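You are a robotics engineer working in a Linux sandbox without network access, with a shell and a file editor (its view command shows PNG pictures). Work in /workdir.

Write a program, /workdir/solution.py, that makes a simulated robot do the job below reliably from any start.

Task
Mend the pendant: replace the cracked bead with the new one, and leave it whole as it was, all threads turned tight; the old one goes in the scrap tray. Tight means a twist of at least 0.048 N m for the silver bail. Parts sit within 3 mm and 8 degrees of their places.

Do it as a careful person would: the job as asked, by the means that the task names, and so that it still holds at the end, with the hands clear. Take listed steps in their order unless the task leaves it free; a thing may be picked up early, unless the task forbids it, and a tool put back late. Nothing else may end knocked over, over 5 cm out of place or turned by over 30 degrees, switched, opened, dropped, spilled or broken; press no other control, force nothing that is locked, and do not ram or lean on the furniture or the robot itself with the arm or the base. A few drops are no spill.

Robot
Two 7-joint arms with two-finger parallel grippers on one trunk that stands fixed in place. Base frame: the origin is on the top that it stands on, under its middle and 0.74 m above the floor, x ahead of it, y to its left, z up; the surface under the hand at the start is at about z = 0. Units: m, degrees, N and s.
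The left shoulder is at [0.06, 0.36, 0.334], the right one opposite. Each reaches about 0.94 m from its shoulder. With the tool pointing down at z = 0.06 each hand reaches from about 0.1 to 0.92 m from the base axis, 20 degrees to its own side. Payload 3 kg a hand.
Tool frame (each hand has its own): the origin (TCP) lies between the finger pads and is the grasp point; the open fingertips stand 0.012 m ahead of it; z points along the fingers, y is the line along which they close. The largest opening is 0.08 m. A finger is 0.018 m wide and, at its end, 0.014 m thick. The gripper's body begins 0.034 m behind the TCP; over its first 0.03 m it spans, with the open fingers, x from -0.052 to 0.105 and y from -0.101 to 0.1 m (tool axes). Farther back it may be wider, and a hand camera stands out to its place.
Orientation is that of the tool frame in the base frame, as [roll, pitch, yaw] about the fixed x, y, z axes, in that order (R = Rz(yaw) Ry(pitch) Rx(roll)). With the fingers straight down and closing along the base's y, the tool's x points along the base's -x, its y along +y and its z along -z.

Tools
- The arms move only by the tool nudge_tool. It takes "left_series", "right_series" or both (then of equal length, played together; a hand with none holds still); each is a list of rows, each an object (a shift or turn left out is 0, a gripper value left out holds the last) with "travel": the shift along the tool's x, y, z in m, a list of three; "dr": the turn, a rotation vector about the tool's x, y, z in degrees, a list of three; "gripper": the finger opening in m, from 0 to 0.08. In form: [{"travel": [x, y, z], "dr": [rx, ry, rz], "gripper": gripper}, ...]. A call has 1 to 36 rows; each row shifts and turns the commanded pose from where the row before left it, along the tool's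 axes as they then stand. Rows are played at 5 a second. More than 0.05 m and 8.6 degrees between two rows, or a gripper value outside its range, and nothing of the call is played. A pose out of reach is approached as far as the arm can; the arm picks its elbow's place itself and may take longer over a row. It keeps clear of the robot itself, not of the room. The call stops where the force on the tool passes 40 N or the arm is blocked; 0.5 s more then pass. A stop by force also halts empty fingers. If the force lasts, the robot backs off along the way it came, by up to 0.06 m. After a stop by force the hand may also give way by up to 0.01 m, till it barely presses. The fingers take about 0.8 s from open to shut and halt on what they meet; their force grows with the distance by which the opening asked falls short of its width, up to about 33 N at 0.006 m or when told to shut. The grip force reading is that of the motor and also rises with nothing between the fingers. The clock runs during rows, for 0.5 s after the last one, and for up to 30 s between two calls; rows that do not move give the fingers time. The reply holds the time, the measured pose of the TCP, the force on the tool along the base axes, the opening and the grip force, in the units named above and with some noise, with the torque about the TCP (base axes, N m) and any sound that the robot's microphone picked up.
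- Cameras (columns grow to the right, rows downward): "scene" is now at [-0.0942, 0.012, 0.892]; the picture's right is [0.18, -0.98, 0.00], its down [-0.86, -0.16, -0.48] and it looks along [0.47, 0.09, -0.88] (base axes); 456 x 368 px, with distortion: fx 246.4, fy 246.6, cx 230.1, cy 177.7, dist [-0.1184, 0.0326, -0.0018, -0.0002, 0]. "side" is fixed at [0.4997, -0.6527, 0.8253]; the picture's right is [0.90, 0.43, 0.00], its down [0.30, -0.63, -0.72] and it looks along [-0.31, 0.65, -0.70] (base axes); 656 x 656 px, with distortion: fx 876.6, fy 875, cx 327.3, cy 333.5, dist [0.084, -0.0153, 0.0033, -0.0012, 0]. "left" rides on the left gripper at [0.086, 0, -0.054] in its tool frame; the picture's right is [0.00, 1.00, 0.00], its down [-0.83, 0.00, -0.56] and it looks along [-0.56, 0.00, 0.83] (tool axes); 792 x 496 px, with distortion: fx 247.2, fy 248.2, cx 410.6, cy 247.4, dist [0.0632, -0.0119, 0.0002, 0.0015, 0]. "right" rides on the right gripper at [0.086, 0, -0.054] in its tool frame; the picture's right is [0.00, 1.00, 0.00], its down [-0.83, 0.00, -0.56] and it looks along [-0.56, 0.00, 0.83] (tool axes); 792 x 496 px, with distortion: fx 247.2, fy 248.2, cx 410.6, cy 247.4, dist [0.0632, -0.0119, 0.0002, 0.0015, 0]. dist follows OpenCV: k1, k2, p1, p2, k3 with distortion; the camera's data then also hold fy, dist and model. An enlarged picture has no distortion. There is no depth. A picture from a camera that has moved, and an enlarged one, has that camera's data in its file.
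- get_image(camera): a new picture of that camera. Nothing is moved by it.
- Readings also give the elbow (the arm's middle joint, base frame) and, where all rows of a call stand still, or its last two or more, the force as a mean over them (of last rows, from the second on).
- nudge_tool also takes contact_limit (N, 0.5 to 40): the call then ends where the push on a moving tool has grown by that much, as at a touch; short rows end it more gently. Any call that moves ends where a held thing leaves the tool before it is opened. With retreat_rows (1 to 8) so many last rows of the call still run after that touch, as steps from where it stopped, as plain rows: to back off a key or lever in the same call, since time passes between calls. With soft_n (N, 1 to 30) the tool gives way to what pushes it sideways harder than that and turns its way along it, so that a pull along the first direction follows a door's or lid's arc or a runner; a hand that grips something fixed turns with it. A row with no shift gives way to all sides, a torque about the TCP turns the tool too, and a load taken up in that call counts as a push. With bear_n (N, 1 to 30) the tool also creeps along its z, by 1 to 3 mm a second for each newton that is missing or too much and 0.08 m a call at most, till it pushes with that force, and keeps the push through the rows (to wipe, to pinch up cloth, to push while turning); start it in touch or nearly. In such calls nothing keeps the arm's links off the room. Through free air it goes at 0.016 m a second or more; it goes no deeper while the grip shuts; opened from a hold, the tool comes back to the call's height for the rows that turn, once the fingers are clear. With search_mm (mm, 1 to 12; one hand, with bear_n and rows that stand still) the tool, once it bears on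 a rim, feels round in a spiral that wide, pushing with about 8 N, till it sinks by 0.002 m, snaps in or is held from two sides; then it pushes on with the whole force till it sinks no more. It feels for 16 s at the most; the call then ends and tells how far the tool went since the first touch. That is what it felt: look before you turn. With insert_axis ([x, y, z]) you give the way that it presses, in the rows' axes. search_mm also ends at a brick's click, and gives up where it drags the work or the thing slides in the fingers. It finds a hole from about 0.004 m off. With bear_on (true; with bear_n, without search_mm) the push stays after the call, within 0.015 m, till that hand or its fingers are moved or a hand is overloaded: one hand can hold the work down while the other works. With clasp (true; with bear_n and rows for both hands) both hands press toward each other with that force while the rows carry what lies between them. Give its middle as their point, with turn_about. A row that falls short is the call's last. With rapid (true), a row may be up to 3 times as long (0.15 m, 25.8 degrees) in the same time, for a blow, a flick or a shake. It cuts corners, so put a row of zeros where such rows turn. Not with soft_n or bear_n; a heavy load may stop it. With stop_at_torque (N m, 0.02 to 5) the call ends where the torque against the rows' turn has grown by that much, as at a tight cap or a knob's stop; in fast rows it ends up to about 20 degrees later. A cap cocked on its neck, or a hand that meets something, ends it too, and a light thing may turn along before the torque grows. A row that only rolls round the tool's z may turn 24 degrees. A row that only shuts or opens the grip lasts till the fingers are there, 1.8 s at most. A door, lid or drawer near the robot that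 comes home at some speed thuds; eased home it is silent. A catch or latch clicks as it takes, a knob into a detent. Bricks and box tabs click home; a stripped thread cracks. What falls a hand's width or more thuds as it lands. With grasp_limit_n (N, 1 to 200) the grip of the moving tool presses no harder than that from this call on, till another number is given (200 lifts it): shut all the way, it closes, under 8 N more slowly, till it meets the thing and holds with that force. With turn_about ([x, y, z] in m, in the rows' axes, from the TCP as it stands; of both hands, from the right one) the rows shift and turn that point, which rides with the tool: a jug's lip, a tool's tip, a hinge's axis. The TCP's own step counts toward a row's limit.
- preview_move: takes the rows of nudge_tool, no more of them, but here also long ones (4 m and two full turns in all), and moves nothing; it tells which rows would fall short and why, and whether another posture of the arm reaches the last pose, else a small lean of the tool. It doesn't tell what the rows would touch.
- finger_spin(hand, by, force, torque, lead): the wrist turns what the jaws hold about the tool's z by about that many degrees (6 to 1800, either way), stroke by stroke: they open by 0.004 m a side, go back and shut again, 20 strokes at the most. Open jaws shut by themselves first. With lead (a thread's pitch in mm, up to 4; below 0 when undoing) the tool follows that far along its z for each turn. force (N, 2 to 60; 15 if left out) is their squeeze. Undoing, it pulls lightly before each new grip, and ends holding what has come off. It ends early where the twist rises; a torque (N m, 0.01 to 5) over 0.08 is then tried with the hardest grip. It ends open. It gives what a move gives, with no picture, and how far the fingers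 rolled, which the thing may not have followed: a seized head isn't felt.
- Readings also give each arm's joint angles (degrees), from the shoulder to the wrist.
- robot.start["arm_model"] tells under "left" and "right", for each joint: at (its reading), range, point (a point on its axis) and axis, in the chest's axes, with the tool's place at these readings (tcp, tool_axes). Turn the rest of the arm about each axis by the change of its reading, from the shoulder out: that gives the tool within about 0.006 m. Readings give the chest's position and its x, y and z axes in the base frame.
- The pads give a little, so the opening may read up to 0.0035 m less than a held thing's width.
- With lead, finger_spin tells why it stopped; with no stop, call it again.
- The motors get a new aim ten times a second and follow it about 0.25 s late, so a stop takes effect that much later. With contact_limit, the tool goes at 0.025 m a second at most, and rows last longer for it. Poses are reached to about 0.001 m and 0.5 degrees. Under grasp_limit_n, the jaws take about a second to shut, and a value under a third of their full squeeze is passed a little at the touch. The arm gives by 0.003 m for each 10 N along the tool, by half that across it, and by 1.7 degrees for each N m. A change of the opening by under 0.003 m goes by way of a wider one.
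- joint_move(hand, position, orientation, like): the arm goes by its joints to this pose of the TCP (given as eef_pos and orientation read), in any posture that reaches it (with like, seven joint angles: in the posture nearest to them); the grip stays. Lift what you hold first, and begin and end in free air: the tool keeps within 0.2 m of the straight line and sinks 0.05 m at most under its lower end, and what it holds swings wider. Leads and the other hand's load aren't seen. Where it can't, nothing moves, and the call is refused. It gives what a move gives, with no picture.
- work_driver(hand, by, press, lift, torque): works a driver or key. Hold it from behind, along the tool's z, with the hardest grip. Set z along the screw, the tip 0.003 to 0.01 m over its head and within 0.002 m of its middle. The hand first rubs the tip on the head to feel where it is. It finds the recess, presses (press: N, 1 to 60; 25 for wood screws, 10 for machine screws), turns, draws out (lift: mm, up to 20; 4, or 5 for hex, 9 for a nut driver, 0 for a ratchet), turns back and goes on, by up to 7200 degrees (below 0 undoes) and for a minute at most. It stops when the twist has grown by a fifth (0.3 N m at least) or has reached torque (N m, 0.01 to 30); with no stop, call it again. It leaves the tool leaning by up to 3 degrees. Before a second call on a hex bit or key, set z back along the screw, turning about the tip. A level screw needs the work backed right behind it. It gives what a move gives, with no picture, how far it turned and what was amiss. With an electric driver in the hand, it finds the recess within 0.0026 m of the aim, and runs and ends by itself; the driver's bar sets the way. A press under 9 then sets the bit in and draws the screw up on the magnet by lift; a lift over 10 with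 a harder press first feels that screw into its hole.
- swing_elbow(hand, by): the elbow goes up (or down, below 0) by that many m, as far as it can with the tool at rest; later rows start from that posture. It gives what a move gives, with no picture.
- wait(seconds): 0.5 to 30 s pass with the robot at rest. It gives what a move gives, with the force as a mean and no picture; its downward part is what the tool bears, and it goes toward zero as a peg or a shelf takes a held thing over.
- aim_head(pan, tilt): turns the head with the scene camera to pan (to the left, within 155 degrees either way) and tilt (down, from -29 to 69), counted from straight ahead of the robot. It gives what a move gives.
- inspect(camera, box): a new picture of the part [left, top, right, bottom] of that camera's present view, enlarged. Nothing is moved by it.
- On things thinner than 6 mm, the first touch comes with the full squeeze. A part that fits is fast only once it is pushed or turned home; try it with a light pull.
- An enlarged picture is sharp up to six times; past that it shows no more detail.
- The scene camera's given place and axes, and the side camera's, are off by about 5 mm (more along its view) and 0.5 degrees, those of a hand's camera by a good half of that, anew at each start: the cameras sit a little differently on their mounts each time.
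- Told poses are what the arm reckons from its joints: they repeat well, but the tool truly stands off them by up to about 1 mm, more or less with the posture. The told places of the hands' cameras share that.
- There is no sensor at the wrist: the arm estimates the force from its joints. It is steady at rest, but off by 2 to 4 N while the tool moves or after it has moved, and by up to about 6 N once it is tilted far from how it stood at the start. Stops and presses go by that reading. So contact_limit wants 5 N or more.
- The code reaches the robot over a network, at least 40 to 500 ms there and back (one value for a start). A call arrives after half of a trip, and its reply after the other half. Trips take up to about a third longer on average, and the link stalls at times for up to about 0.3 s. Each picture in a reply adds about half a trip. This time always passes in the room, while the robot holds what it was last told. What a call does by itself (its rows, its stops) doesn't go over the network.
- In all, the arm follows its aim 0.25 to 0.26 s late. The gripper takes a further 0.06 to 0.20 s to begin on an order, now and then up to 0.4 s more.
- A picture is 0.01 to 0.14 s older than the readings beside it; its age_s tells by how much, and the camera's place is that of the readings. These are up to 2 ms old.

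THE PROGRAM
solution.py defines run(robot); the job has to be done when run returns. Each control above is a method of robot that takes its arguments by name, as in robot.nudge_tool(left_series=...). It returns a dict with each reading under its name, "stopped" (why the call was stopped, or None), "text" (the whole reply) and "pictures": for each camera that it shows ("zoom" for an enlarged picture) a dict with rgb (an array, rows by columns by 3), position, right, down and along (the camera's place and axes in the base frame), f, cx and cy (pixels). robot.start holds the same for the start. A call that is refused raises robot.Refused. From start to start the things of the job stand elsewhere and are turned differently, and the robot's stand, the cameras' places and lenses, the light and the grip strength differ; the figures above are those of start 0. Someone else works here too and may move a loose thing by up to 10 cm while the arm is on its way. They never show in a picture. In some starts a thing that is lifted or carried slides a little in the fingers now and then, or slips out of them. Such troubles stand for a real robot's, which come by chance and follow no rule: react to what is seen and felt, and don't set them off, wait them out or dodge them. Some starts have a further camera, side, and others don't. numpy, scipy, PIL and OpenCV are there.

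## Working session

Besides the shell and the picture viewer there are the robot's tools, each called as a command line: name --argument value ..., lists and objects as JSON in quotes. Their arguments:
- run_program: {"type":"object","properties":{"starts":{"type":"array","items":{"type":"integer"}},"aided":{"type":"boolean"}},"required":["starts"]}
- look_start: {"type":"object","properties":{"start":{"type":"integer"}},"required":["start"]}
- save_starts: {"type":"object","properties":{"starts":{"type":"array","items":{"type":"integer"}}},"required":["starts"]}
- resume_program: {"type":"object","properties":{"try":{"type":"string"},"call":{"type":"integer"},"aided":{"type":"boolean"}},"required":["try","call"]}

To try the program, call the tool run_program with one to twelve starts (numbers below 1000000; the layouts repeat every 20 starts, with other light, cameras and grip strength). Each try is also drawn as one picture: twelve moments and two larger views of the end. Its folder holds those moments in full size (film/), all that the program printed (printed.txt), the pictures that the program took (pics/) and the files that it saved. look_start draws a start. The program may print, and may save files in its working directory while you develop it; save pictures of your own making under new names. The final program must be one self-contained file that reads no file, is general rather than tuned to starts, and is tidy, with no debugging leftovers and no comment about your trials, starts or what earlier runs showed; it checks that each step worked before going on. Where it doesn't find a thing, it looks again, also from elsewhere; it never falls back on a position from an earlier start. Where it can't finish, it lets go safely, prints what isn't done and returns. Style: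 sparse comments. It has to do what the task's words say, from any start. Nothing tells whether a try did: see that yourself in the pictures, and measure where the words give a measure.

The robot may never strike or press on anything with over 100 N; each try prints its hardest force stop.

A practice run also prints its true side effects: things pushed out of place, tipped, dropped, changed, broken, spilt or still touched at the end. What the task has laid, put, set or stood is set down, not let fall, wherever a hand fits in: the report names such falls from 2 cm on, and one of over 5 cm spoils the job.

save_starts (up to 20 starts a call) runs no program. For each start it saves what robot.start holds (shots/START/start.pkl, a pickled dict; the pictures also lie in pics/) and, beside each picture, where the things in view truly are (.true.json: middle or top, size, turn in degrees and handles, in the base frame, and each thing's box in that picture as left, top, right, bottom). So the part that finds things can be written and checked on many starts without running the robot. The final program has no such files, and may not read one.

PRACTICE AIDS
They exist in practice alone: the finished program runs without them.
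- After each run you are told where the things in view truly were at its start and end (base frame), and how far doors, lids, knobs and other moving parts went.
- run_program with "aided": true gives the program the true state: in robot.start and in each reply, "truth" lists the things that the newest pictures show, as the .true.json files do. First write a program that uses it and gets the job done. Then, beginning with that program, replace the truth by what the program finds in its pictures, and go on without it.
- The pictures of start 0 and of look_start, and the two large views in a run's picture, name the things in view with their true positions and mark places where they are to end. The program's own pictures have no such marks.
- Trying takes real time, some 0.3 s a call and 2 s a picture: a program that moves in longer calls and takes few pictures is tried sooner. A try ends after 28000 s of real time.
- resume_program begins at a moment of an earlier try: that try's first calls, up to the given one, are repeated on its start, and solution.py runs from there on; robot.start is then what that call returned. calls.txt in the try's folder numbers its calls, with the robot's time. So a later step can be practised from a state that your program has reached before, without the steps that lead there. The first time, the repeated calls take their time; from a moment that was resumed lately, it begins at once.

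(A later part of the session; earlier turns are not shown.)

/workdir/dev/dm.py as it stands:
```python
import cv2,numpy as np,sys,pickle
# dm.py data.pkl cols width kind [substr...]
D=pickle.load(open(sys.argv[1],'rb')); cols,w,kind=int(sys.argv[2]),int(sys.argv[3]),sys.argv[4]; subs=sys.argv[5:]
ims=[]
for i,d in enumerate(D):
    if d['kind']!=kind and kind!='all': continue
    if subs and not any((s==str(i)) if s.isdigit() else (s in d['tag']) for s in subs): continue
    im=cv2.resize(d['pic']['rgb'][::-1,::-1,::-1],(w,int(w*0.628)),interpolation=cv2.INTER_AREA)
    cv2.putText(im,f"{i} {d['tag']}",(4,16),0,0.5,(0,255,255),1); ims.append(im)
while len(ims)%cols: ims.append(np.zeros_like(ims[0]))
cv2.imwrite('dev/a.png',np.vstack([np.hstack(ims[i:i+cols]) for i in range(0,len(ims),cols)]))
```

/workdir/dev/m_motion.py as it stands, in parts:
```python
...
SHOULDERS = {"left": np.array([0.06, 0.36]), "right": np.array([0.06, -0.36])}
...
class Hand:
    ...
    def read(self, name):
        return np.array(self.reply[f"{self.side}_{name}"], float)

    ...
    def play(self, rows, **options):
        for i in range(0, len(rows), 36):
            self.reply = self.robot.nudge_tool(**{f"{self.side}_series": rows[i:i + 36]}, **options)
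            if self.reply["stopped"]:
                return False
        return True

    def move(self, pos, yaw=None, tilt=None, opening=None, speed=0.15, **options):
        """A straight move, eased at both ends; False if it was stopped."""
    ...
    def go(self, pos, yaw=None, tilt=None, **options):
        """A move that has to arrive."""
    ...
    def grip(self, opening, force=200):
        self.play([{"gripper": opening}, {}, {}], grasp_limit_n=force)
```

```bash
cd /workdir; cat > dev/e1.py <<'EOF'

def brief(r, side):
    return '; '.join(l.replace(side+'_','') for l in r['text'].split('\n') if l.startswith(('time','fingers','strokes','stopped',side+'_eef',side+'_width',side+'_ft')))
def run(robot):
    side='left' if robot.start['left_eef_pos'][2]<.2 else 'right'
    def tr():
        r=robot.get_image(camera=side); T={t['name']:t for t in r['truth']}
        return [(T[n]['yaw'],T[n]['centre'],T[n]['tilt']) for n in ('silver bail','pendant vice') if n in T]
    print(tr())
    for by,tq in ((60,.06),(60,.06),(30,.07),(30,.08),(30,.08),(30,.08),(30,.1)):
        r=robot.finger_spin(hand=side,by=by,force=15,lead=0.8,torque=tq); print(by,tq,brief(r,side)); print('   ',tr())
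    for tq in (.03,.04,.05,.06,.07,.08):
        r=robot.finger_spin(hand=side,by=-10,force=15,lead=-0.8,torque=tq); print(-10,tq,brief(r,side)); print('   ',tr())
EOF
cat dev/m_motion.py dev/e1.py > solution.py; tail -8 runs/014_start3/calls.txt; tail -8 runs/014_start5/calls.txt
```

```text
184 365.8 s inspect
185 441.0 s finger_spin
186 441.1 s inspect
187 487.6 s finger_spin
188 487.7 s inspect
189 489.0 s nudge_tool
190 493.2 s nudge_tool
191 493.4 s inspect
183 417.3 s inspect
184 480.0 s finger_spin
185 480.4 s inspect
186 524.2 s finger_spin
187 524.7 s inspect
188 526.4 s nudge_tool
189 532.3 s nudge_tool
190 532.7 s inspect
```

resume_program --try "014_start2" --call 186 --aided true

```text
start 2: the program ran to its end; ended at 659 s after 27 calls; force stops 0; side effects: none; picture: runs/015_start2/film.png
truly, at the start (base frame, m): purple bead middle [0.21, -0.07, 0.076], turned -90.0 degrees; new bead middle [0.243, -0.232, 0.016], turned 60.0 degrees; amber bead middle [0.21, -0.07, 0.105], turned -90.0 degrees; black bead middle [0.21, -0.07, 0.117], turned -90.0 degrees; pink bead middle [0.21, -0.07, 0.128], turned -90.0 degrees; silver bail middle [0.21, -0.07, 0.145], turned -90.0 degrees; cracked bead middle [0.21, -0.07, 0.091], turned -90.0 degrees; scrap tray top [0.225, 0.07, 0.012], turned 90.0 degrees; pendant leaflet middle [0.495, 0.064, 0.133], turned -91.0 degrees; purple cloth middle [0.377, -0.523, 0.0], its own corners [[0.249, -0.393, 0.001], [0.245, -0.642, 0.001], [0.497, -0.649, 0.001], [0.501, -0.4, 0.002]], 100% lying open; scrap tray middle [0.225, 0.07, 0.017], turned -90.0 degrees
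truly, at the end (base frame, m): white bead middle [0.21, -0.069, 0.065], turned -90.0 degrees; purple bead middle [0.21, -0.069, 0.076], turned -90.0 degrees; new bead middle [0.21, -0.069, 0.091], turned 57.0 degrees; amber bead middle [0.21, -0.069, 0.105], turned -89.0 degrees; black bead middle [0.21, -0.069, 0.117], turned -109.0 degrees; pink bead middle [0.21, -0.069, 0.128], turned -93.0 degrees; silver bail middle [0.21, -0.07, 0.145], turned 40.0 degrees; cracked bead middle [0.23, 0.069, 0.02], turned -87.0 degrees; scrap tray top [0.225, 0.07, 0.012], turned 90.0 degrees; pendant vice middle [0.21, -0.07, 0.074], turned -90.0 degrees; blue work board middle [0.19, -0.07, 0.004], turned -90.0 degrees; scrap tray middle [0.225, 0.07, 0.017], turned -90.0 degrees; pendant leaflet middle [0.495, 0.064, 0.133], turned -91.0 degrees; purple cloth middle [0.377, -0.523, 0.0], its own corners [[0.249, -0.393, 0.001], [0.245, -0.642, 0.001], [0.497, -0.649, 0.001], [0.501, -0.4, 0.002]], 100% lying open
)]
30 0.07 time: 547.8; eef_pos: [0.2094, -0.0695, 0.149]; ft_torque: [0.06, 0.14, -0.02]; width: 0.0229; fingers rolled: 2.0; strokes: 2; stopped: the twist at the wrist rose to the torque asked for
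    [(-17.0, [0.21, -0.069, 0.145], 0), (-90.0, [0.21, -0.069, 0.074], 0)]
30 0.08 time: 560.4; eef_pos: [0.2094, -0.0688, 0.1485]; ft_torque: [0.11, 0.36, -0.03]; width: 0.0229; fingers rolled: 2.0; strokes: 2; stopped: the twist at the wrist rose to the torque asked for
    [(-17.0, [0.21, -0.069, 0.145], 0), (-90.0, [0.21, -0.069, 0.074], 0)]
30 0.08 time: 567.1; eef_pos: [0.2092, -0.069, 0.1485]; ft_torque: [-0.2, 0.27, 0.11]; width: 0.0229; fingers rolled: 30.0; strokes: 1
    [(-17.0, [0.21, -0.069, 0.145], 0), (-90.0, [0.21, -0.069, 0.074], 0)]
30 0.08 time: 588.7; eef_pos: [0.2095, -0.0692, 0.148]; ft_torque: [-0.11, 0.21, 0.04]; width: 0.0229; fingers rolled: 30.0; strokes: 2
    [(-18.0, [0.21, -0.07, 0.145], 0), (-90.0, [0.21, -0.07, 0.074], 0)]
30 0.1 time: 602.4; eef_pos: [0.2093, -0.0693, 0.1482]; ft_torque: [-0.02, -0.18, -0.09]; width: 0.0229; fingers rolled: 30.0; strokes: 2
    [(-18.0, [0.21, -0.07, 0.145], 0), (-91.0, [0.21, -0.07, 0.074], 0)]
-10 0.03 time: 614.4; eef_pos: [0.2095, -0.0692, 0.148]; ft_torque: [0.0, 0.15, -0.05]; width: 0.0235; fingers rolled: 0.0; strokes: 2; stopped: the twist at the wrist rose to the torque asked for
    [(-15.0, [0.21, -0.07, 0.145], 0), (-91.0, [0.21, -0.07, 0.074], 0)]
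-10 0.04 time: 628.0; eef_pos: [0.2094, -0.0693, 0.148]; ft_torque: [0.12, 0.02, -0.01]; width: 0.0235; fingers rolled: -10.0; strokes: 2
    [(-5.0, [0.21, -0.07, 0.145], 0), (-90.0, [0.21, -0.07, 0.074], 0)]
-10 0.05 time: 640.7; eef_pos: [0.2093, -0.0693, 0.148]; ft_torque: [-0.02, 0.35, 0.04]; width: 0.0235; fingers rolled: -10.0; strokes: 2
    [(9.0, [0.21, -0.07, 0.145], 0), (-90.0, [0.21, -0.07, 0.074], 0)]
-10 0.06 time: 646.6; eef_pos: [0.2093, -0.0693, 0.1481]; ft_torque: [-0.07, -0.03, -0.11]; width: 0.0229; fingers rolled: -10.0; strokes: 1
    [(19.0, [0.21, -0.07, 0.145], 0), (-90.0, [0.21, -0.07, 0.074], 0)]
-10 0.07 time: 652.4; eef_pos: [0.2093, -0.0693, 0.1481]; ft_torque: [0.08, 0.24, -0.01]; width: 0.0229; fingers rolled: -10.0; strokes: 1
    [(29.0, [0.21, -0.07, 0.145], 0), (-90.0, [0.21, -0.07, 0.074], 0)]
-10 0.08 time: 658.3; eef_pos: [0.209, -0.0693, 0.1484]; ft_torque: [0.09, 0.24, 0.17]; width: 0.0229; fingers rolled: -10.0; strokes: 1
    [(40.0, [0.21, -0.07, 0.145], 0), (-90.0, [0.21, -0.07, 0.074], 0)]
```

```bash
cd /workdir; cat runs/015_start2/printed.txt | cut -c1-260
```

```text
[(-8.0, [0.21, -0.069, 0.145], 0), (-90.0, [0.21, -0.069, 0.074], 0)]
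60 0.06 time: 522.5; eef_pos: [0.2094, -0.0695, 0.1494]; ft_torque: [0.13, 0.38, 0.08]; width: 0.0239; fingers rolled: 16.0; strokes: 2; stopped: the twist at the wrist rose to the torque asked for
    [(-9.0, [0.21, -0.069, 0.145], 0), (-90.0, [0.21, -0.069, 0.074], 0)]
60 0.06 time: 535.3; eef_pos: [0.2094, -0.0696, 0.1492]; ft_torque: [-0.21, 0.24, 0.02]; width: 0.0229; fingers rolled: 2.0; strokes: 2; stopped: the twist at the wrist rose to the torque asked for
    [(-12.0, [0.21, -0.069, 0.145], 0), (-90.0, [0.21, -0.069, 0.074], 0)]
30 0.07 time: 547.8; eef_pos: [0.2094, -0.0695, 0.149]; ft_torque: [0.06, 0.14, -0.02]; width: 0.0229; fingers rolled: 2.0; strokes: 2; stopped: the twist at the wrist rose to the torque asked for
    [(-17.0, [0.21, -0.069, 0.145], 0), (-90.0, [0.21, -0.069, 0.074], 0)]
30 0.08 time: 560.4; eef_pos: [0.2094, -0.0688, 0.1485]; ft_torque: [0.11, 0.36, -0.03]; width: 0.0229; fingers rolled: 2.0; strokes: 2; stopped: the twist at the wrist rose to the torque asked for
    [(-17.0, [0.21, -0.069, 0.145], 0), (-90.0, [0.21, -0.069, 0.074], 0)]
30 0.08 time: 567.1; eef_pos: [0.2092, -0.069, 0.1485]; ft_torque: [-0.2, 0.27, 0.11]; width: 0.0229; fingers rolled: 30.0; strokes: 1
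    [(-17.0, [0.21, -0.069, 0.145], 0), (-90.0, [0.21, -0.069, 0.074], 0)]
30 0.08 time: 588.7; eef_pos: [0.2095, -0.0692, 0.148]; ft_torque: [-0.11, 0.21, 0.04]; width: 0.0229; fingers rolled: 30.0; strokes: 2
    [(-18.0, [0.21, -0.07, 0.145], 0), (-90.0, [0.21, -0.07, 0.074], 0)]
30 0.1 time: 602.4; eef_pos: [0.2093, -0.0693, 0.1482]; ft_torque: [-0.02, -0.18, -0.09]; width: 0.0229; fingers rolled: 30.0; strokes: 2
    [(-18.0, [0.21, -0.07, 0.145], 0), (-91.0, [0.21, -0.07, 0.074], 0)]
-10 0.03 time: 614.4; eef_pos: [0.2095, -0.0692, 0.148]; ft_torque: [0.0, 0.15, -0.05]; width: 0.0235; fingers rolled: 0.0; strokes: 2; stopped: the twist at the wrist rose to the torque asked for
    [(-15.0, [0.21, -0.07, 0.145], 0), (-91.0, [0.21, -0.07, 0.074], 0)]
-10 0.04 time: 628.0; eef_pos: [0.2094, -0.0693, 0.148]; ft_torque: [0.12, 0.02, -0.01]; width: 0.0235; fingers rolled: -10.0; strokes: 2
    [(-5.0, [0.21, -0.07, 0.145], 0), (-90.0, [0.21, -0.07, 0.074], 0)]
-10 0.05 time: 640.7; eef_pos: [0.2093, -0.0693, 0.148]; ft_torque: [-0.02, 0.35, 0.04]; width: 0.0235; fingers rolled: -10.0; strokes: 2
    [(9.0, [0.21, -0.07, 0.145], 0), (-90.0, [0.21, -0.07, 0.074], 0)]
-10 0.06 time: 646.6; eef_pos: [0.2093, -0.0693, 0.1481]; ft_torque: [-0.07, -0.03, -0.11]; width: 0.0229; fingers rolled: -10.0; strokes: 1
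    [(19.0, [0.21, -0.07, 0.145], 0), (-90.0, [0.21, -0.07, 0.074], 0)]
-10 0.07 time: 652.4; eef_pos: [0.2093, -0.0693, 0.1481]; ft_torque: [0.08, 0.24, -0.01]; width: 0.0229; fingers rolled: -10.0; strokes: 1
    [(29.0, [0.21, -0.07, 0.145], 0), (-90.0, [0.21, -0.07, 0.074], 0)]
-10 0.08 time: 658.3; eef_pos: [0.209, -0.0693, 0.1484]; ft_torque: [0.09, 0.24, 0.17]; width: 0.0229; fingers rolled: -10.0; strokes: 1
    [(40.0, [0.21, -0.07, 0.145], 0), (-90.0, [0.21, -0.07, 0.074], 0)]
```

```bash
cd /workdir; grep -n finger_spin runs/014_start2/calls.txt; grep "parked.*bail" runs/014_start*/printed.txt; cat > dev/e1.py <<'EOF'

def brief(r, side):
    return '; '.join(l.replace(side+'_','') for l in r['text'].split('\n') if l.startswith(('fingers','strokes','stopped','sound')))
def run(robot):
    side='left' if robot.start['left_eef_pos'][2]<.2 else 'right'
    h=Hand(robot,side)
    def tr():
        r=robot.get_image(camera=side); T={t['name']:t for t in r['truth']}
        return [T[n]['yaw'] for n in ('silver bail','pendant vice') if n in T]
    def gauge():
        y0=tr(); out=[]
        for F in (2,3,4,5,6,7,8,10,12,15):
            h.grip(0,F); h.play([{}]*4); g=float(h.read('grip_force'))
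            h.play([{'dr':[0,0,-3]}]*8+[{}]); y=tr(); out.append((F,g,y))
            h.grip(.023,F); h.play([{'dr':[0,0,8]}]*3+[{}])
            if abs((y[0]-y[1]-y0[0]+y0[1]+180)%360-180)>12: break
        print('gauge',y0,out)
    def spin(by,tq,F=15):
        h.reply=robot.finger_spin(hand=side,by=by,force=F,lead=0.8,torque=tq); print(by,tq,F,brief(h.reply,side),tr())
    gauge()
    spin(120,.06); gauge()
    spin(120,.06); spin(30,.08); spin(30,.08); gauge()
    spin(120,.06); h.grip(0,15); h.play([{'dr':[0,0,3]}]*12+[{}]); h.grip(.023); print('own 15',tr()); gauge()
    spin(120,.06); h.grip(0,25); h.play([{'dr':[0,0,3]}]*12+[{}]); h.grip(.023); print('own 25',tr()); gauge()
EOF
cat dev/m_motion.py dev/e1.py > solution.py; sed -n 10,22p runs/014_start2/calls.txt
```

```text
15:15 95.0 s finger_spin
16:16 138.3 s finger_spin
184:184 463.7 s finger_spin
186:186 508.9 s finger_spin
runs/014_start1/printed.txt:parked True [ 0.265 -0.07   0.022] 14.743641287037178 silver bail [0.265, -0.069, 0.019] yaw 87.0 tilt 0
runs/014_start2/printed.txt:parked True [ 0.145 -0.18   0.022] -71.05461816646104 silver bail [0.146, -0.179, 0.019] yaw -144.0 tilt 0
runs/014_start3/printed.txt:parked True [ 0.265 -0.13   0.022] -17.297157876787196 silver bail [0.264, -0.13, 0.019] yaw -90.0 tilt 0
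runs/014_start4/printed.txt:parked True [0.265 0.15  0.022] -15.6902771978651 silver bail [0.265, 0.15, 0.019] yaw -88.0 tilt 0
runs/014_start5/printed.txt:parked True [ 0.265 -0.13   0.022] -17.297157876787196 silver bail [0.265, -0.13, 0.019] yaw -90.0 tilt 0
runs/014_start6/printed.txt:parked False [ 0.265 -0.07   0.022] 14.743641287037178 silver bail [0.265, -0.069, 0.019] yaw 86.0 tilt 0
runs/014_start7/printed.txt:parked True [0.265 0.15  0.022] -15.6902771978651 silver bail [0.265, 0.15, 0.019] yaw -88.0 tilt 0
runs/014_start8/printed.txt:parked False [ 0.225 -0.09   0.022] 18.57043438516149 silver bail [0.225, -0.09, 0.019] yaw 91.0 tilt 0
10 15.8 s inspect
11 19.0 s nudge_tool
12 19.4 s inspect
13 21.5 s nudge_tool
14 21.8 s inspect
15 95.0 s finger_spin
16 138.3 s finger_spin
17 139.7 s nudge_tool
18 142.1 s nudge_tool
19 142.4 s inspect
20 142.8 s inspect
21 144.4 s nudge_tool
22 147.2 s nudge_tool
```

resume_program --try "014_start2" --call 14 --aided true

```text
start 2: the program ran to its end; ended at 557 s after 277 calls; force stops 0; side effects: none; picture: runs/016_start2/film.png
truly, at the start (base frame, m): purple bead middle [0.21, -0.07, 0.076], turned -90.0 degrees; new bead middle [0.243, -0.232, 0.016], turned 60.0 degrees; amber bead middle [0.21, -0.07, 0.105], turned -90.0 degrees; black bead middle [0.21, -0.07, 0.117], turned -90.0 degrees; pink bead middle [0.21, -0.07, 0.128], turned -90.0 degrees; silver bail middle [0.21, -0.07, 0.145], turned -90.0 degrees; cracked bead middle [0.21, -0.07, 0.091], turned -90.0 degrees; scrap tray top [0.225, 0.07, 0.012], turned 90.0 degrees; pendant leaflet middle [0.495, 0.064, 0.133], turned -91.0 degrees; purple cloth middle [0.377, -0.523, 0.0], its own corners [[0.249, -0.393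, 0.001], [0.245, -0.642, 0.001], [0.497, -0.649, 0.001], [0.501, -0.4, 0.002]], 100% lying open; scrap tray middle [0.225, 0.07, 0.017], turned -90.0 degrees
truly, at the end (base frame, m): white bead middle [0.21, -0.071, 0.065], turned -90.0 degrees; purple bead middle [0.21, -0.071, 0.076], turned -90.0 degrees; new bead middle [0.243, -0.232, 0.016], turned 60.0 degrees; amber bead middle [0.21, -0.071, 0.105], turned -90.0 degrees; black bead middle [0.21, -0.071, 0.117], turned -90.0 degrees; pink bead middle [0.21, -0.071, 0.128], turned -90.0 degrees; silver bail middle [0.21, -0.071, 0.145], turned -68.0 degrees; cracked bead middle [0.21, -0.071, 0.091], turned -90.0 degrees; scrap tray top [0.225, 0.07, 0.012], turned 90.0 degrees; pendant vice middle [0.21, -0.071, 0.074], turned -89.0 degrees; blue work board middle [0.19, -0.07, 0.004], turned -90.0 degrees; scrap tray middle [0.225, 0.07, 0.017], turned -90.0 degrees; pendant leaflet middle [0.495, 0.064, 0.133], turned -91.0 degrees; purple cloth middle [0.377, -0.523, 0.0], its own corners [[0.249, -0.393, 0.001], [0.245, -0.642, 0.001], [0.497, -0.649, 0.001], [0.501, -0.4, 0.002]], 100% lying open
gauge [-90.0, -90.0] [(2, 5.0, [-90.0, -90.0]), (3, 2.8, [-90.0, -90.0]), (4, 6.3, [-88.0, -90.0]), (5, 3.9, [-88.0, -90.0]), (6, 4.3, [-88.0, -90.0]), (7, 8.1, [-88.0, -90.0]), (8, 8.5, [-87.0, -90.0]), (10, 11.3, [-64.0, -90.0])]
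120 0.06 15 fingers rolled: 12.0; strokes: 2; stopped: the twist at the wrist rose to the torque asked for [-79.0, -90.0]
gauge [-79.0, -90.0] [(2, 4.6, [-79.0, -90.0]), (3, 5.9, [-76.0, -90.0]), (4, 4.0, [-76.0, -90.0]), (5, 5.2, [-76.0, -90.0]), (6, 4.7, [-76.0, -90.0]), (7, 6.3, [-56.0, -90.0])]
120 0.06 15 fingers rolled: 32.0; strokes: 2; stopped: the twist at the wrist rose to the torque asked for [-88.0, -90.0]
30 0.08 15 fingers rolled: 30.0; strokes: 2 [-90.0, -90.0]
30 0.08 15 fingers rolled: 30.0; strokes: 2 [-90.0, -90.0]
gauge [-90.0, -90.0] [(2, 4.5, [-90.0, -90.0]), (3, 2.7, [-90.0, -90.0]), (4, 4.3, [-90.0, -90.0]), (5, 5.0, [-90.0, -90.0]), (6, 4.2, [-90.0, -90.0]), (7, 5.2, [-90.0, -90.0]), (8, 8.7, [-90.0, -90.0]), (10, 11.7, [-90.0, -90.0]), (12, 11.1, [-90.0, -89.0]), (15, 12.5, [-66.0, -89.0])]
120 0.06 15 fingers rolled: 23.0; strokes: 2; stopped: the twist at the wrist rose to the torque asked for [-76.0, -89.0]
own 15 [-90.0, -90.0]
gauge [-90.0, -90.0] [(2, 5.2, [-90.0, -90.0]), (3, 5.3, [-90.0, -90.0]), (4, 5.2, [-90.0, -90.0]), (5, 3.9, [-89.0, -90.0]), (6, 6.4, [-89.0, -90.0]), (7, 7.3, [-89.0, -89.0]), (8, 6.1, [-89.0, -89.0]), (10, 10.6, [-89.0, -89.0]), (12, 10.6, [-89.0, -89.0]), (15, 12.0, [-88.0, -89.0])]
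120 0.06 15 fingers rolled: 2.0; strokes: 2; stopped: the twist at the wrist rose to the torque asked for [-89.0, -89.0]
own 25 [-89.0, -89.0]
gauge [-89.0, -89.0] [(2, 2.7, [-90.0, -89.0]), (3, 6.3, [-89.0, -89.0]), (4, 4.9, [-89.0, -89.0]), (5, 5.0, [-89.0, -89.0]), (6, 5.4, [-89.0, -89.0]), (7, 5.9, [-89.0, -89.0]), (8, 6.7, [-89.0, -89.0]), (10, 11.2, [-68.0, -89.0])]
```

```bash
cd /workdir; cat runs/016_start2/printed.txt | cut -c1-400
```

```text
gauge [-90.0, -90.0] [(2, 5.0, [-90.0, -90.0]), (3, 2.8, [-90.0, -90.0]), (4, 6.3, [-88.0, -90.0]), (5, 3.9, [-88.0, -90.0]), (6, 4.3, [-88.0, -90.0]), (7, 8.1, [-88.0, -90.0]), (8, 8.5, [-87.0, -90.0]), (10, 11.3, [-64.0, -90.0])]
120 0.06 15 fingers rolled: 12.0; strokes: 2; stopped: the twist at the wrist rose to the torque asked for [-79.0, -90.0]
gauge [-79.0, -90.0] [(2, 4.6, [-79.0, -90.0]), (3, 5.9, [-76.0, -90.0]), (4, 4.0, [-76.0, -90.0]), (5, 5.2, [-76.0, -90.0]), (6, 4.7, [-76.0, -90.0]), (7, 6.3, [-56.0, -90.0])]
120 0.06 15 fingers rolled: 32.0; strokes: 2; stopped: the twist at the wrist rose to the torque asked for [-88.0, -90.0]
30 0.08 15 fingers rolled: 30.0; strokes: 2 [-90.0, -90.0]
30 0.08 15 fingers rolled: 30.0; strokes: 2 [-90.0, -90.0]
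gauge [-90.0, -90.0] [(2, 4.5, [-90.0, -90.0]), (3, 2.7, [-90.0, -90.0]), (4, 4.3, [-90.0, -90.0]), (5, 5.0, [-90.0, -90.0]), (6, 4.2, [-90.0, -90.0]), (7, 5.2, [-90.0, -90.0]), (8, 8.7, [-90.0, -90.0]), (10, 11.7, [-90.0, -90.0]), (12, 11.1, [-90.0, -89.0]), (15, 12.5, [-66.0, -89.0])]
120 0.06 15 fingers rolled: 23.0; strokes: 2; stopped: the twist at the wrist rose to the torque asked for [-76.0, -89.0]
own 15 [-90.0, -90.0]
gauge [-90.0, -90.0] [(2, 5.2, [-90.0, -90.0]), (3, 5.3, [-90.0, -90.0]), (4, 5.2, [-90.0, -90.0]), (5, 3.9, [-89.0, -90.0]), (6, 6.4, [-89.0, -90.0]), (7, 7.3, [-89.0, -89.0]), (8, 6.1, [-89.0, -89.0]), (10, 10.6, [-89.0, -89.0]), (12, 10.6, [-89.0, -89.0]), (15, 12.0, [-88.0, -89.0])]
120 0.06 15 fingers rolled: 2.0; strokes: 2; stopped: the twist at the wrist rose to the torque asked for [-89.0, -89.0]
own 25 [-89.0, -89.0]
gauge [-89.0, -89.0] [(2, 2.7, [-90.0, -89.0]), (3, 6.3, [-89.0, -89.0]), (4, 4.9, [-89.0, -89.0]), (5, 5.0, [-89.0, -89.0]), (6, 5.4, [-89.0, -89.0]), (7, 5.9, [-89.0, -89.0]), (8, 6.7, [-89.0, -89.0]), (10, 11.2, [-68.0, -89.0])]
```

```bash
cd /workdir
cat > dev/e2.py <<'EOF'

def run(robot):
    np.set_printoptions(precision=3, suppress=True, linewidth=200)
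    H={s:Hand(robot,s) for s in SHOULDERS}
    for h in H.values(): h.go([0.42,0.33*h.sign,0.38],0,0); print(h.side,h.read('elbow'),h.read('joint angles'))
    for h in H.values():
        h.reply=robot.wait(seconds=.5)
        s=h.sign
        for x,y in [(.21,.08),(.21,0),(.21,-.07),(.21,-.15),(.21,-.22),(.28,-.22),(.16,-.22),(.16,-.12),(.16,-.02),(.16,.06),(.125,.06),(.125,-.02),(.125,-.12),(.11,0.0),(.11,.05),(.10,-.05),(.28,.18),(.225,.2)]:
            h.go([.25,.05*s,.2],0,0)
            h.reply=robot.swing_elbow(hand=h.side,by=0.2); e0=h.read('elbow'); q0=h.read('joint angles')
            p=np.array([x,y*s,.19]); ok=h.move(p,-30*s,0); 
            print(h.side,p[:2],'err',round(np.linalg.norm(h.pos-p),3),'elbow',h.read('elbow'),'q',h.read('joint angles'),'| from',e0,q0[2],h.reply['stopped'])
            h.move([.25,.05*s,.2],0,0); print('      back',h.read('elbow'),h.read('joint angles')[2])
        h.go([0.42,0.33*h.sign,0.38],0,0)
    print(h.reply['text']); print(robot.start['arm_model']['left'])
EOF
cat dev/m_motion.py dev/e2.py > solution.py
```

```text
(no output)
```

run_program --starts '[0]' --aided true

```text
start 0: the program ran to its end; ended at 249 s after 150 calls; force stops 0; side effects: none; picture: runs/017_start0/film.png
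truly, at the start (base frame, m): white bead middle [0.21, -0.02, 0.065], turned -90.0 degrees; purple bead middle [0.21, -0.02, 0.076], turned -90.0 degrees; new bead middle [0.169, -0.175, 0.016], turned 171.0 degrees; amber bead middle [0.21, -0.02, 0.105], turned -90.0 degrees; black bead middle [0.21, -0.02, 0.117], turned -90.0 degrees; pink bead middle [0.21, -0.02, 0.128], turned -90.0 degrees; silver bail middle [0.21, -0.02, 0.145], turned -90.0 degrees; cracked bead middle [0.21, -0.02, 0.091], turned -90.0 degrees; scrap tray top [0.225, 0.12, 0.012], turned 90.0 degrees; pendant leaflet middle [0.507, -0.018, 0.133], turned -88.0 degrees
truly, at the end (base frame, m): white bead middle [0.21, -0.02, 0.065], turned -90.0 degrees; purple bead middle [0.21, -0.02, 0.076], turned -90.0 degrees; new bead middle [0.169, -0.175, 0.016], turned 171.0 degrees; amber bead middle [0.21, -0.02, 0.105], turned -90.0 degrees; black bead middle [0.21, -0.02, 0.117], turned -90.0 degrees; pink bead middle [0.21, -0.02, 0.128], turned -90.0 degrees; silver bail middle [0.21, -0.02, 0.145], turned -90.0 degrees; cracked bead middle [0.21, -0.02, 0.091], turned -90.0 degrees; scrap tray top [0.225, 0.12, 0.012], turned 90.0 degrees; purple cloth middle [0.377, -0.474, 0.0], its own corners [[0.249, -0.343, 0.001], [0.244, -0.592, 0.001], [0.497, -0.599, 0.001], [0.501, -0.35, 0.002]], 100% lying open; pendant leaflet middle [0.507, -0.018, 0.133], turned -88.0 degrees
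654] 29.6 None
      back [-0.004 -0.35   0.654] 30.3
right [ 0.11 -0.  ] err 0.0 elbow [-0.015 -0.367  0.652] q [ 47.9 -21.5  38.  161.3  21.7  37.5  36.6] | from [-0.004 -0.35   0.654] 30.2 None
      back [-0.001 -0.353  0.655] 28.4
right [ 0.11 -0.05] err 0.001 elbow [-0.036 -0.418  0.641] q [ 54.4 -30.9  32.4 169.3  25.1  40.1  33.3] | from [-0.002 -0.352  0.655] 28.8 None
      back [ 0.    -0.351  0.655] 28.7
right [0.1  0.05] err 0.001 elbow [ 0.036 -0.325  0.658] q [ 57.2 -10.1  28.4 152.8   7.6  36.7  49. ] | from [-0.002 -0.352  0.655] 29.0 None
      back [ 0.019 -0.366  0.658] 16.7
right [ 0.28 -0.18] err 0.001 elbow [-0.085 -0.355  0.627] q [ 15.3 -37.9  31.7 173.6  27.9  43.9  -9.7] | from [ 0.019 -0.365  0.658] 17.1 None
      back [-0.057 -0.318  0.636] 51.8
right [ 0.225 -0.2  ] err 0.021 elbow [-0.236 -0.225  0.309] q [-10.3 -98.6  74.1 173.8  75.2 100.5 -30.1] | from [-0.02  -0.341  0.65 ] 37.8 None
      back [-0.207 -0.193  0.421] 76.9
time: 249.1
left_eef_pos: [0.4209, 0.3297, 0.3792]
left_orientation: [-179.9, -0.2, 179.9]
left_contact_force: [0.9, -1.9, -0.2]
left_ft_torque: [-0.08, 0.21, -0.02]
left_width: 0.08
left_grip_force: 0.0
left_joint angles: [-56.0, -55.2, 46.4, 142.3, 36.8, 84.2, -29.6]
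left_elbow: [-0.018, 0.138, 0.561]
right_eef_pos: [0.419, -0.3308, 0.3807]
right_orientation: [179.8, 0.3, 179.8]
right_contact_force: [-0.7, 2.7, 0.3]
right_ft_torque: [-0.32, -0.05, -0.05]
right_width: 0.08
right_grip_force: 0.0
right_joint angles: [-56.0, -56.1, 46.0, 142.6, 37.1, 84.5, -29.8]
right_elbow: [-0.0188, -0.1361, 0.5581]
right joints allow a turn about the tool's z of: [170.0, -270.0]
chest position: [-0.0002, -0.0001, 0.3339]
chest axes: [[1.0, 0.0, 0.0], [0.0, 1.0, 0.0], [0.0, 0.0, 1.0]]
head pan, tilt: [10.3, 61.3]
{'at': [7.66, -1.16, 4.34, 116.19, 0.09, 64.94, 11.92], 'range': [[-164.0, 164.0], [-99.0, 99.0], [-164.0, 164.0], [6.0, 174.0], [-164.0, 164.0], [-33.0, 179.0], [-209.0, 119.0]], 'point': [[0.06, 0.36, 0.0], [0.06, 0.36, 0.0], [0.0537, 0.3609, 0.316], [0.1343, 0.3437, 0.3176], [0.5088, 0.2643, 0.2299], [0.5088, 0.2643, 0.2299], [0.595, 0.246, 0.1229]], 'axis': [[0.0, 0.0, -1.0], [0.1332, 0.9911, 0.0], [0.0201, -0.0027, -0.9998], [0.2078, 0.9782, 0.0015], [-0.8864, 0.1877, 0.4232], [0.2072, 0.9783, 0.0001], [-0.0004, -0.0001, 1.0]], 'slides': [False, False, False, False, False, False, False], 'tcp': [0.595, 0.2461, 0.0229], 'tool_axes': [[-1.0, 0.0007, -0.0004], [0.0007, 1.0, 0.0001], [0.0004, 0.0001, -1.0]]}
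```

```bash
cd /workdir; cat runs/017_start0/printed.txt | cut -c1-1500
```

```text
left [-0.056  0.37   0.639] [  4.9 -35.5  -0.2 145.3  -0.1  70.1   4.8]
right [-0.057 -0.366  0.639] [  3.6 -35.6   1.  145.3   0.6  70.2   4.2]
left [0.21 0.08] err 0.001 elbow [-0.012  0.398  0.65 ] q [ 46.6 -27.6  18.7 169.3  13.9  37.8  22.3] | from [0.007 0.359 0.656] 23.6 None
      back [0.008 0.356 0.656] 24.2
left [0.21 0.  ] err 0.0 elbow [0.032 0.337 0.659] q [ 42.9 -14.1  26.2 156.9   9.7  36.2  30.6] | from [0.007 0.357 0.656] 24.0 None
      back [0.007 0.357 0.656] 24.4
left [ 0.21 -0.07] err 0.001 elbow [0.076 0.291 0.653] q [ 39.7  -2.4  31.4 144.9   1.4  37.6  39.8] | from [0.007 0.357 0.656] 24.4 None
      back [0.006 0.356 0.656] 24.9
left [ 0.21 -0.15] err 0.001 elbow [0.126 0.244 0.632] q [ 41.1  10.5  32.7 130.4  -9.5  40.9  50.7] | from [0.009 0.357 0.657] 23.6 None
      back [0.006 0.356 0.656] 25.2
left [ 0.21 -0.22] err 0.002 elbow [0.16  0.201 0.601] q [ 44.2  22.   33.  115.3 -15.9  47.1  56. ] | from [0.006 0.355 0.656] 25.3 None
      back [0.003 0.355 0.656] 26.2
left [ 0.28 -0.22] err 0.001 elbow [0.183 0.199 0.59 ] q [ 40.6  25.   30.8 110.6 -17.1  48.5  50.6] | from [0.004 0.354 0.656] 26.4 None
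      back [0.001 0.353 0.655] 27.3
left [ 0.16 -0.22] err 0.009 elbow [0.148 0.207 0.609] q [ 43.5  19.9  37.7 119.5 -17.1  45.7  62.2] | from [0.003 0.352 0.655] 27.5 None
      back [-0.001  0.352  0.655] 28.5
left [ 0.16 -0.12] err 0.001 elbow [0.094 0.267 0.645] q [ 37.2   3.9  40.8 138.5  -4.2  38.7  51.4] | from [0.    0.352 0.655] 28.6 None
      back [0.002 0.354 0.655] 27.2
left [ 0.16 -0.02] err 0.001 elbow [0.02  0.335 0.657] q [ 43.5 -14.3  33.6 156.1  13.6  36.8  35.4] | from [0.002 0.353 0.655] 27.4 None
      back [-0.     0.353  0.655] 27.7
left [0.16 0.06] err 0.001 elbow [-0.028  0.406  0.645] q [ 49.6 -29.5  27.  169.4  20.8  39.   27.3] | from [0.001 0.353 0.655] 27.4 None
      back [0.001 0.352 0.655] 28.0
left [0.125 0.06 ] err 0.0 elbow [-0.036  0.421  0.64 ] q [ 53.7 -31.9  30.2 170.4  24.1  40.5  31.6] | from [0.001 0.353 0.655] 27.7 None
      back [0.    0.352 0.655] 28.4
left [ 0.125 -0.02 ] err 0.001 elbow [0.006 0.344 0.656] q [ 45.6 -16.4  37.4 157.3  16.4  37.3  38.5] | from [0.    0.352 0.655] 28.6 None
      back [-0.001  0.352  0.655] 28.5
left [ 0.125 -0.12 ] err 0.001 elbow [0.083 0.269 0.647] q [ 38.7   2.7  43.6 139.8  -3.4  38.4  54.7] | from [-0.001  0.351  0.655] 28.8 None
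      back [-0.002  0.351  0.655] 29.3
left [0.11 0.  ] err 0.001 elbow [-0.011  0.365  0.653] q [ 48.1 -20.8  37.3 160.5  20.8  38.6  37.1] | from [-0.003  0.351  0.654] 29.5 None
      back [-0.004  0.351  0.654] 29.7
left [0.11 0.05] err 0.0 elbow [-0.036  0.418  0.641] q [ 54.5 -31.   32.4 169.3  25.   40.   34. ] | from [-0.002  0.35   0.655] 29.6 None
      back [0.001 0.35  0.655] 28.9
left [ 0.1  -0.05] err 0.001 elbow [0.031 0.325 0.657] q [ 53.2 -10.7  32.4 152.9   9.9  36.5  47.3] | from [-0.001  0.351  0.655] 28.9 None
      back [0.012 0.362 0.657] 20.7
left [0.28 0.18] err 0.001 elbow [-0.092  0.349  0.623] q [ 13.7 -38.9  34.1 173.8  30.1  44.5 -10.9] | from [0.013 0.361 0.657] 20.8 None
      back [-0.065  0.311  0.632] 54.8
left [0.225 0.2  ] err 0.021 elbow [-0.237  0.227  0.309] q [-10.1 -98.6  74.1 173.8  75.  100.2 -30. ] | from [0.005 0.356 0.656] 25.2 None
      back [-0.207  0.194  0.422] 76.7
right [ 0.21 -0.08] err 0.0 elbow [-0.014 -0.397  0.65 ] q [ 45.9 -27.7  19.5 169.1  14.1  38.2  22.2] | from [ 0.003 -0.356  0.656] 26.1 None
      back [ 0.006 -0.356  0.656] 24.7
right [0.21 0.  ] err 0.001 elbow [ 0.031 -0.337  0.659] q [ 42.6 -14.1  26.4 156.9  10.8  36.1  29.6] | from [ 0.006 -0.357  0.656] 24.7 None
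      back [ 0.006 -0.356  0.656] 25.1
right [0.21 0.07] err 0.0 elbow [ 0.075 -0.292  0.653] q [ 39.4  -2.8  31.5 145.2   3.   37.1  38.4] | from [ 0.006 -0.355  0.656] 25.2 None
      back [ 0.004 -0.356  0.656] 25.4
right [0.21 0.15] err 0.001 elbow [ 0.129 -0.243  0.631] q [ 39.4  11.1  34.3 129.7  -9.5  41.9  50.1] | from [ 0.005 -0.356  0.656] 25.4 None
      back [ 0.002 -0.355  0.655] 26.8
right [0.21 0.22] err 0.041 elbow [ 0.147 -0.228  0.62 ] q [ 39.1  15.9  35.4 123.8 -12.9  43.9  57. ] | from [ 0.003 -0.354  0.655] 26.9 None
      back [ 0.003 -0.356  0.656] 26.0
right [0.28 0.22] err 0.001 elbow [ 0.184 -0.199  0.59 ] q [ 40.6  25.2  30.6 110.3 -16.4  49.   50.1] | from [ 0.003 -0.356  0.656] 25.9 None
      back [ 0.002 -0.354  0.655] 27.0
right [0.16 0.22] err 0.073 elbow [ 0.121 -0.247  0.634] q [ 38.4   9.9  37.9 131.2  -9.   41.3  60.6] | from [ 0.003 -0.353  0.656] 27.0 None
      back [ 0.    -0.353  0.655] 27.9
right [0.16 0.12] err 0.001 elbow [ 0.093 -0.267  0.645] q [ 38.2   3.6  39.7 138.7  -3.4  38.4  50.8] | from [ 0.001 -0.352  0.655] 28.0 None
      back [-0.001 -0.353  0.655] 28.4
right [0.16 0.02] err 0.001 elbow [ 0.017 -0.335  0.657] q [ 42.4 -14.7  35.  156.4  14.   36.2  35.5] | from [-0.    -0.352  0.655] 28.5 None
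      back [ 0.    -0.352  0.655] 28.3
right [ 0.16 -0.06] err 0.001 elbow [-0.03  -0.404  0.645] q [ 48.7 -29.6  28.  169.   21.1  39.5  26.9] | from [-0.001 -0.352  0.655] 28.7 None
      back [-0.001 -0.351  0.655] 28.9
right [ 0.125 -0.06 ] err 0.001 elbow [-0.039 -0.422  0.639] q [ 53.1 -32.3  30.8 170.4  24.7  40.8  30.9] | from [-0.001 -0.351  0.655] 28.9 None
      back [-0.002 -0.351  0.655] 29.2
right [0.125 0.02 ] err 0.0 elbow [ 0.005 -0.343  0.655] q [ 44.6 -16.5  38.2 157.1  16.5  37.6  38.4] | from [-0.003 -0.352  0.654] 29.3 None
      back [-0.001 -0.351  0.655] 29.2
right [0.125 0.12 ] err 0.001 elbow [ 0.084 -0.268  0.647] q [ 37.6   2.9  44.5 139.5  -3.5  38.3  54.8] | from [-0.003 -0.351  0.654] 29.6 None
      back [-0.004 -0.35   0.654] 30.3
right [ 0.11 -0.  ] err 0.0 elbow [-0.015 -0.367  0.652] q [ 47.9 -21.5  38.  161.3  21.7  37.5  36.6] | from [-0.004 -0.35   0.654] 30.2 None
      back [-0.001 -0.353  0.655] 28.4
right [ 0.11 -0.05] err 0.001 elbow [-0.036 -0.418  0.641] q [ 54.4 -30.9  32.4 169.3  25.1  40.1  33.3] | from [-0.002 -0.352  0.655] 28.8 None
      back [ 0.    -0.351  0.655] 28.7
right [0.1  0.05] err 0.001 elbow [ 0.036 -0.325  0.658] q [ 57.2 -10.1  28.4 152.8   7.6  36.7  49. ] | from [-0.002 -0.352  0.655] 29.0 None
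      back [ 0.019 -0.366  0.658] 16.7
right [ 0.28 -0.18] err 0.001 elbow [-0.085 -0.355  0.627] q [ 15.3 -37.9  31.7 173.6  27.9  43.9  -9.7] | from [ 0.019 -0.365  0.658] 17.1 None
      back [-0.057 -0.318  0.636] 51.8
right [ 0.225 -0.2  ] err 0.021 elbow [-0.236 -0.225  0.309] q [-10.3 -98.6  74.1 173.8  75.2 100.5 -30.1] | from [-0.02  -0.341  0.65 ] 37.8 None
      back [-0.207 -0.193  0.421] 76.9
time: 249.1
left_eef_pos: [0.4209, 0.3297, 0.3792]
left_orientation: [-179.9, -0.2, 179.9]
left_contact_force: [0.9, -1.9, -0.2]
left_ft_torque: [-0.08, 0.21, -0.02]
left_width: 0.08
left_grip_force: 0.0
left_joint angles: [-56.0, -55.2, 46.4, 142.3, 36.8, 84.2, -29.6]
left_elbow: [-0.018, 0.138, 0.561]
right_eef_pos: [0.419, -0.3308, 0.3807]
right_orientation: [179.8, 0.3, 179.8]
right_contact_force: [-0.7, 2.7, 0.3]
right_ft_torque: [-0.32, -0.05, -0.05]
right_width: 0.08
right_grip_force: 0.0
right_joint angles: [-56.0, -56.1, 46.0, 142.6, 37.1, 84.5, -29.8]
right_elbow: [-0.0188, -0.1361, 0.5581]
right joints allow a turn about the tool's z of: [170.0, -270.0]
chest position: [-0.0002, -0.0001, 0.3339]
chest axes: [[1.0, 0.0, 0.0], [0.0, 1.0, 0.0], [0.0, 0.0, 1.0]]
head pan, tilt: [10.3, 61.3]
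{'at': [7.66, -1.16, 4.34, 116.19, 0.09, 64.94, 11.92], 'range': [[-164.0, 164.0], [-99.0, 99.0], [-164.0, 164.0], [6.0, 174.0], [-164.0, 164.0], [-33.0, 179.0], [-209.0, 119.0]], 'point': [[0.06, 0.36, 0.0], [0.06, 0.36, 0.0], [0.0537, 0.3609, 0.316], [0.1343, 0.3437, 0.3176], [0.5088, 0.2643, 0.2299], [0.5088, 0.2643, 0.2299], [0.595, 0.246, 0.1229]], 'axis': [[0.0, 0.0, -1.0], [0.1332, 0.9911, 0.0], [0.0201, -0.0027, -0.9998], [0.2078, 0.9782, 0.0015], [-0.8864, 0.1877, 0.4232], [0.2072, 0.9783, 0.0001], [-0.0004, -0.0001, 1.0]], 'slides': [False, False, False, False, False, False, False], 'tcp': [0.595, 0.2461, 0.0229], 'tool_axes': [[-1.0, 0.0007, -0.0004], [0.0007, 1.0, 0.0001], [0.0004, 0.0001, -1.0]]}
```

```bash
cd /workdir
python3 dev/dm.py runs/014_start5/data.pkl 5 320 zoom 0 4 5 6 7 8 9 10 11 12 13 15 16 18 20 21 23 25 26 27 28 29 30 32 33 34 35 36 37 38
```

```text
(no output)
```

View /workdir/dev/a.png

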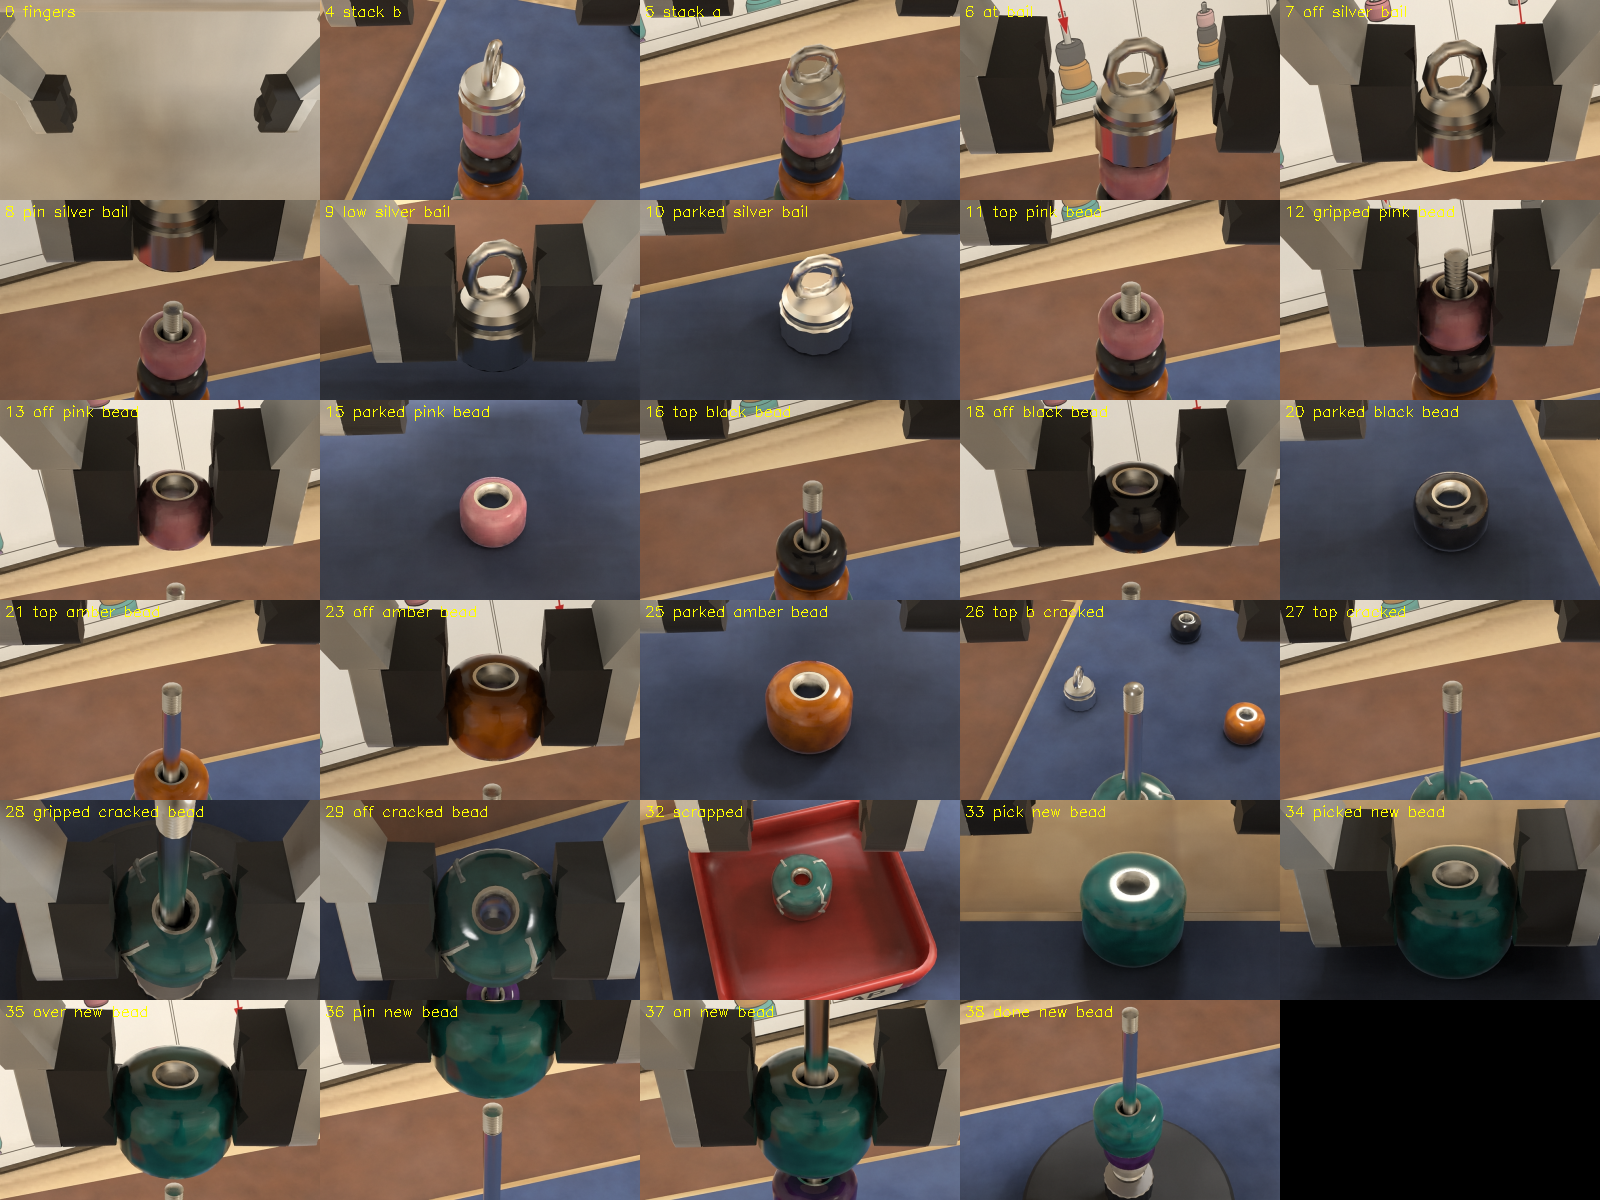

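```bash
cd /workdir; cat > dev/load.py <<'EOF'
import pickle, glob, numpy as np
np.set_printoptions(precision=2, suppress=True, linewidth=220)
RUNS={0:'runs/009_start0'}; RUNS.update({i:f'runs/014_start{i}' for i in range(1,9)})
def data(i): return pickle.load(open(RUNS[i]+'/data.pkl','rb'))
EOF
python3 - <<'EOF'
import sys; sys.path.insert(0,'dev')
from load import *
import cv2
ims=[]
for i in range(9):
    D=data(i)
    for d in D[:2]:
        im=d['pic']['rgb'][::-1,::-1,::-1]
        ims.append(np.hstack([im[170:350,40:220],im[170:350,572:752]]))
print(D[0]['pic']['rgb'].shape,{k:v for k,v in D[0]['pic'].items() if k!='rgb'})
ims=ims[:16]
cv2.imwrite('dev/a.png',np.vstack([np.hstack(ims[i:i+4]) for i in range(0,16,4)]))
D=data(5)
cv2.imwrite('dev/b.png',np.vstack([cv2.resize((255*(D[k]['pic']['rgb'][::-1,::-1,::-1]/255.)**.6).astype('uint8'),None,fx=1.5,fy=1.5) for k in (6,13)]))
EOF
```

```text
(498, 792, 3) {'position': array([0.39, 0.42, 0.45]), 'right': array([-0.,  1., -0.]), 'down': array([0.83, 0.  , 0.56]), 'along': array([ 0.56,  0.  , -0.83]), 'f': 600.9, 'cx': 391.6, 'cy': 11.9, 'age_s': 0.026}
```

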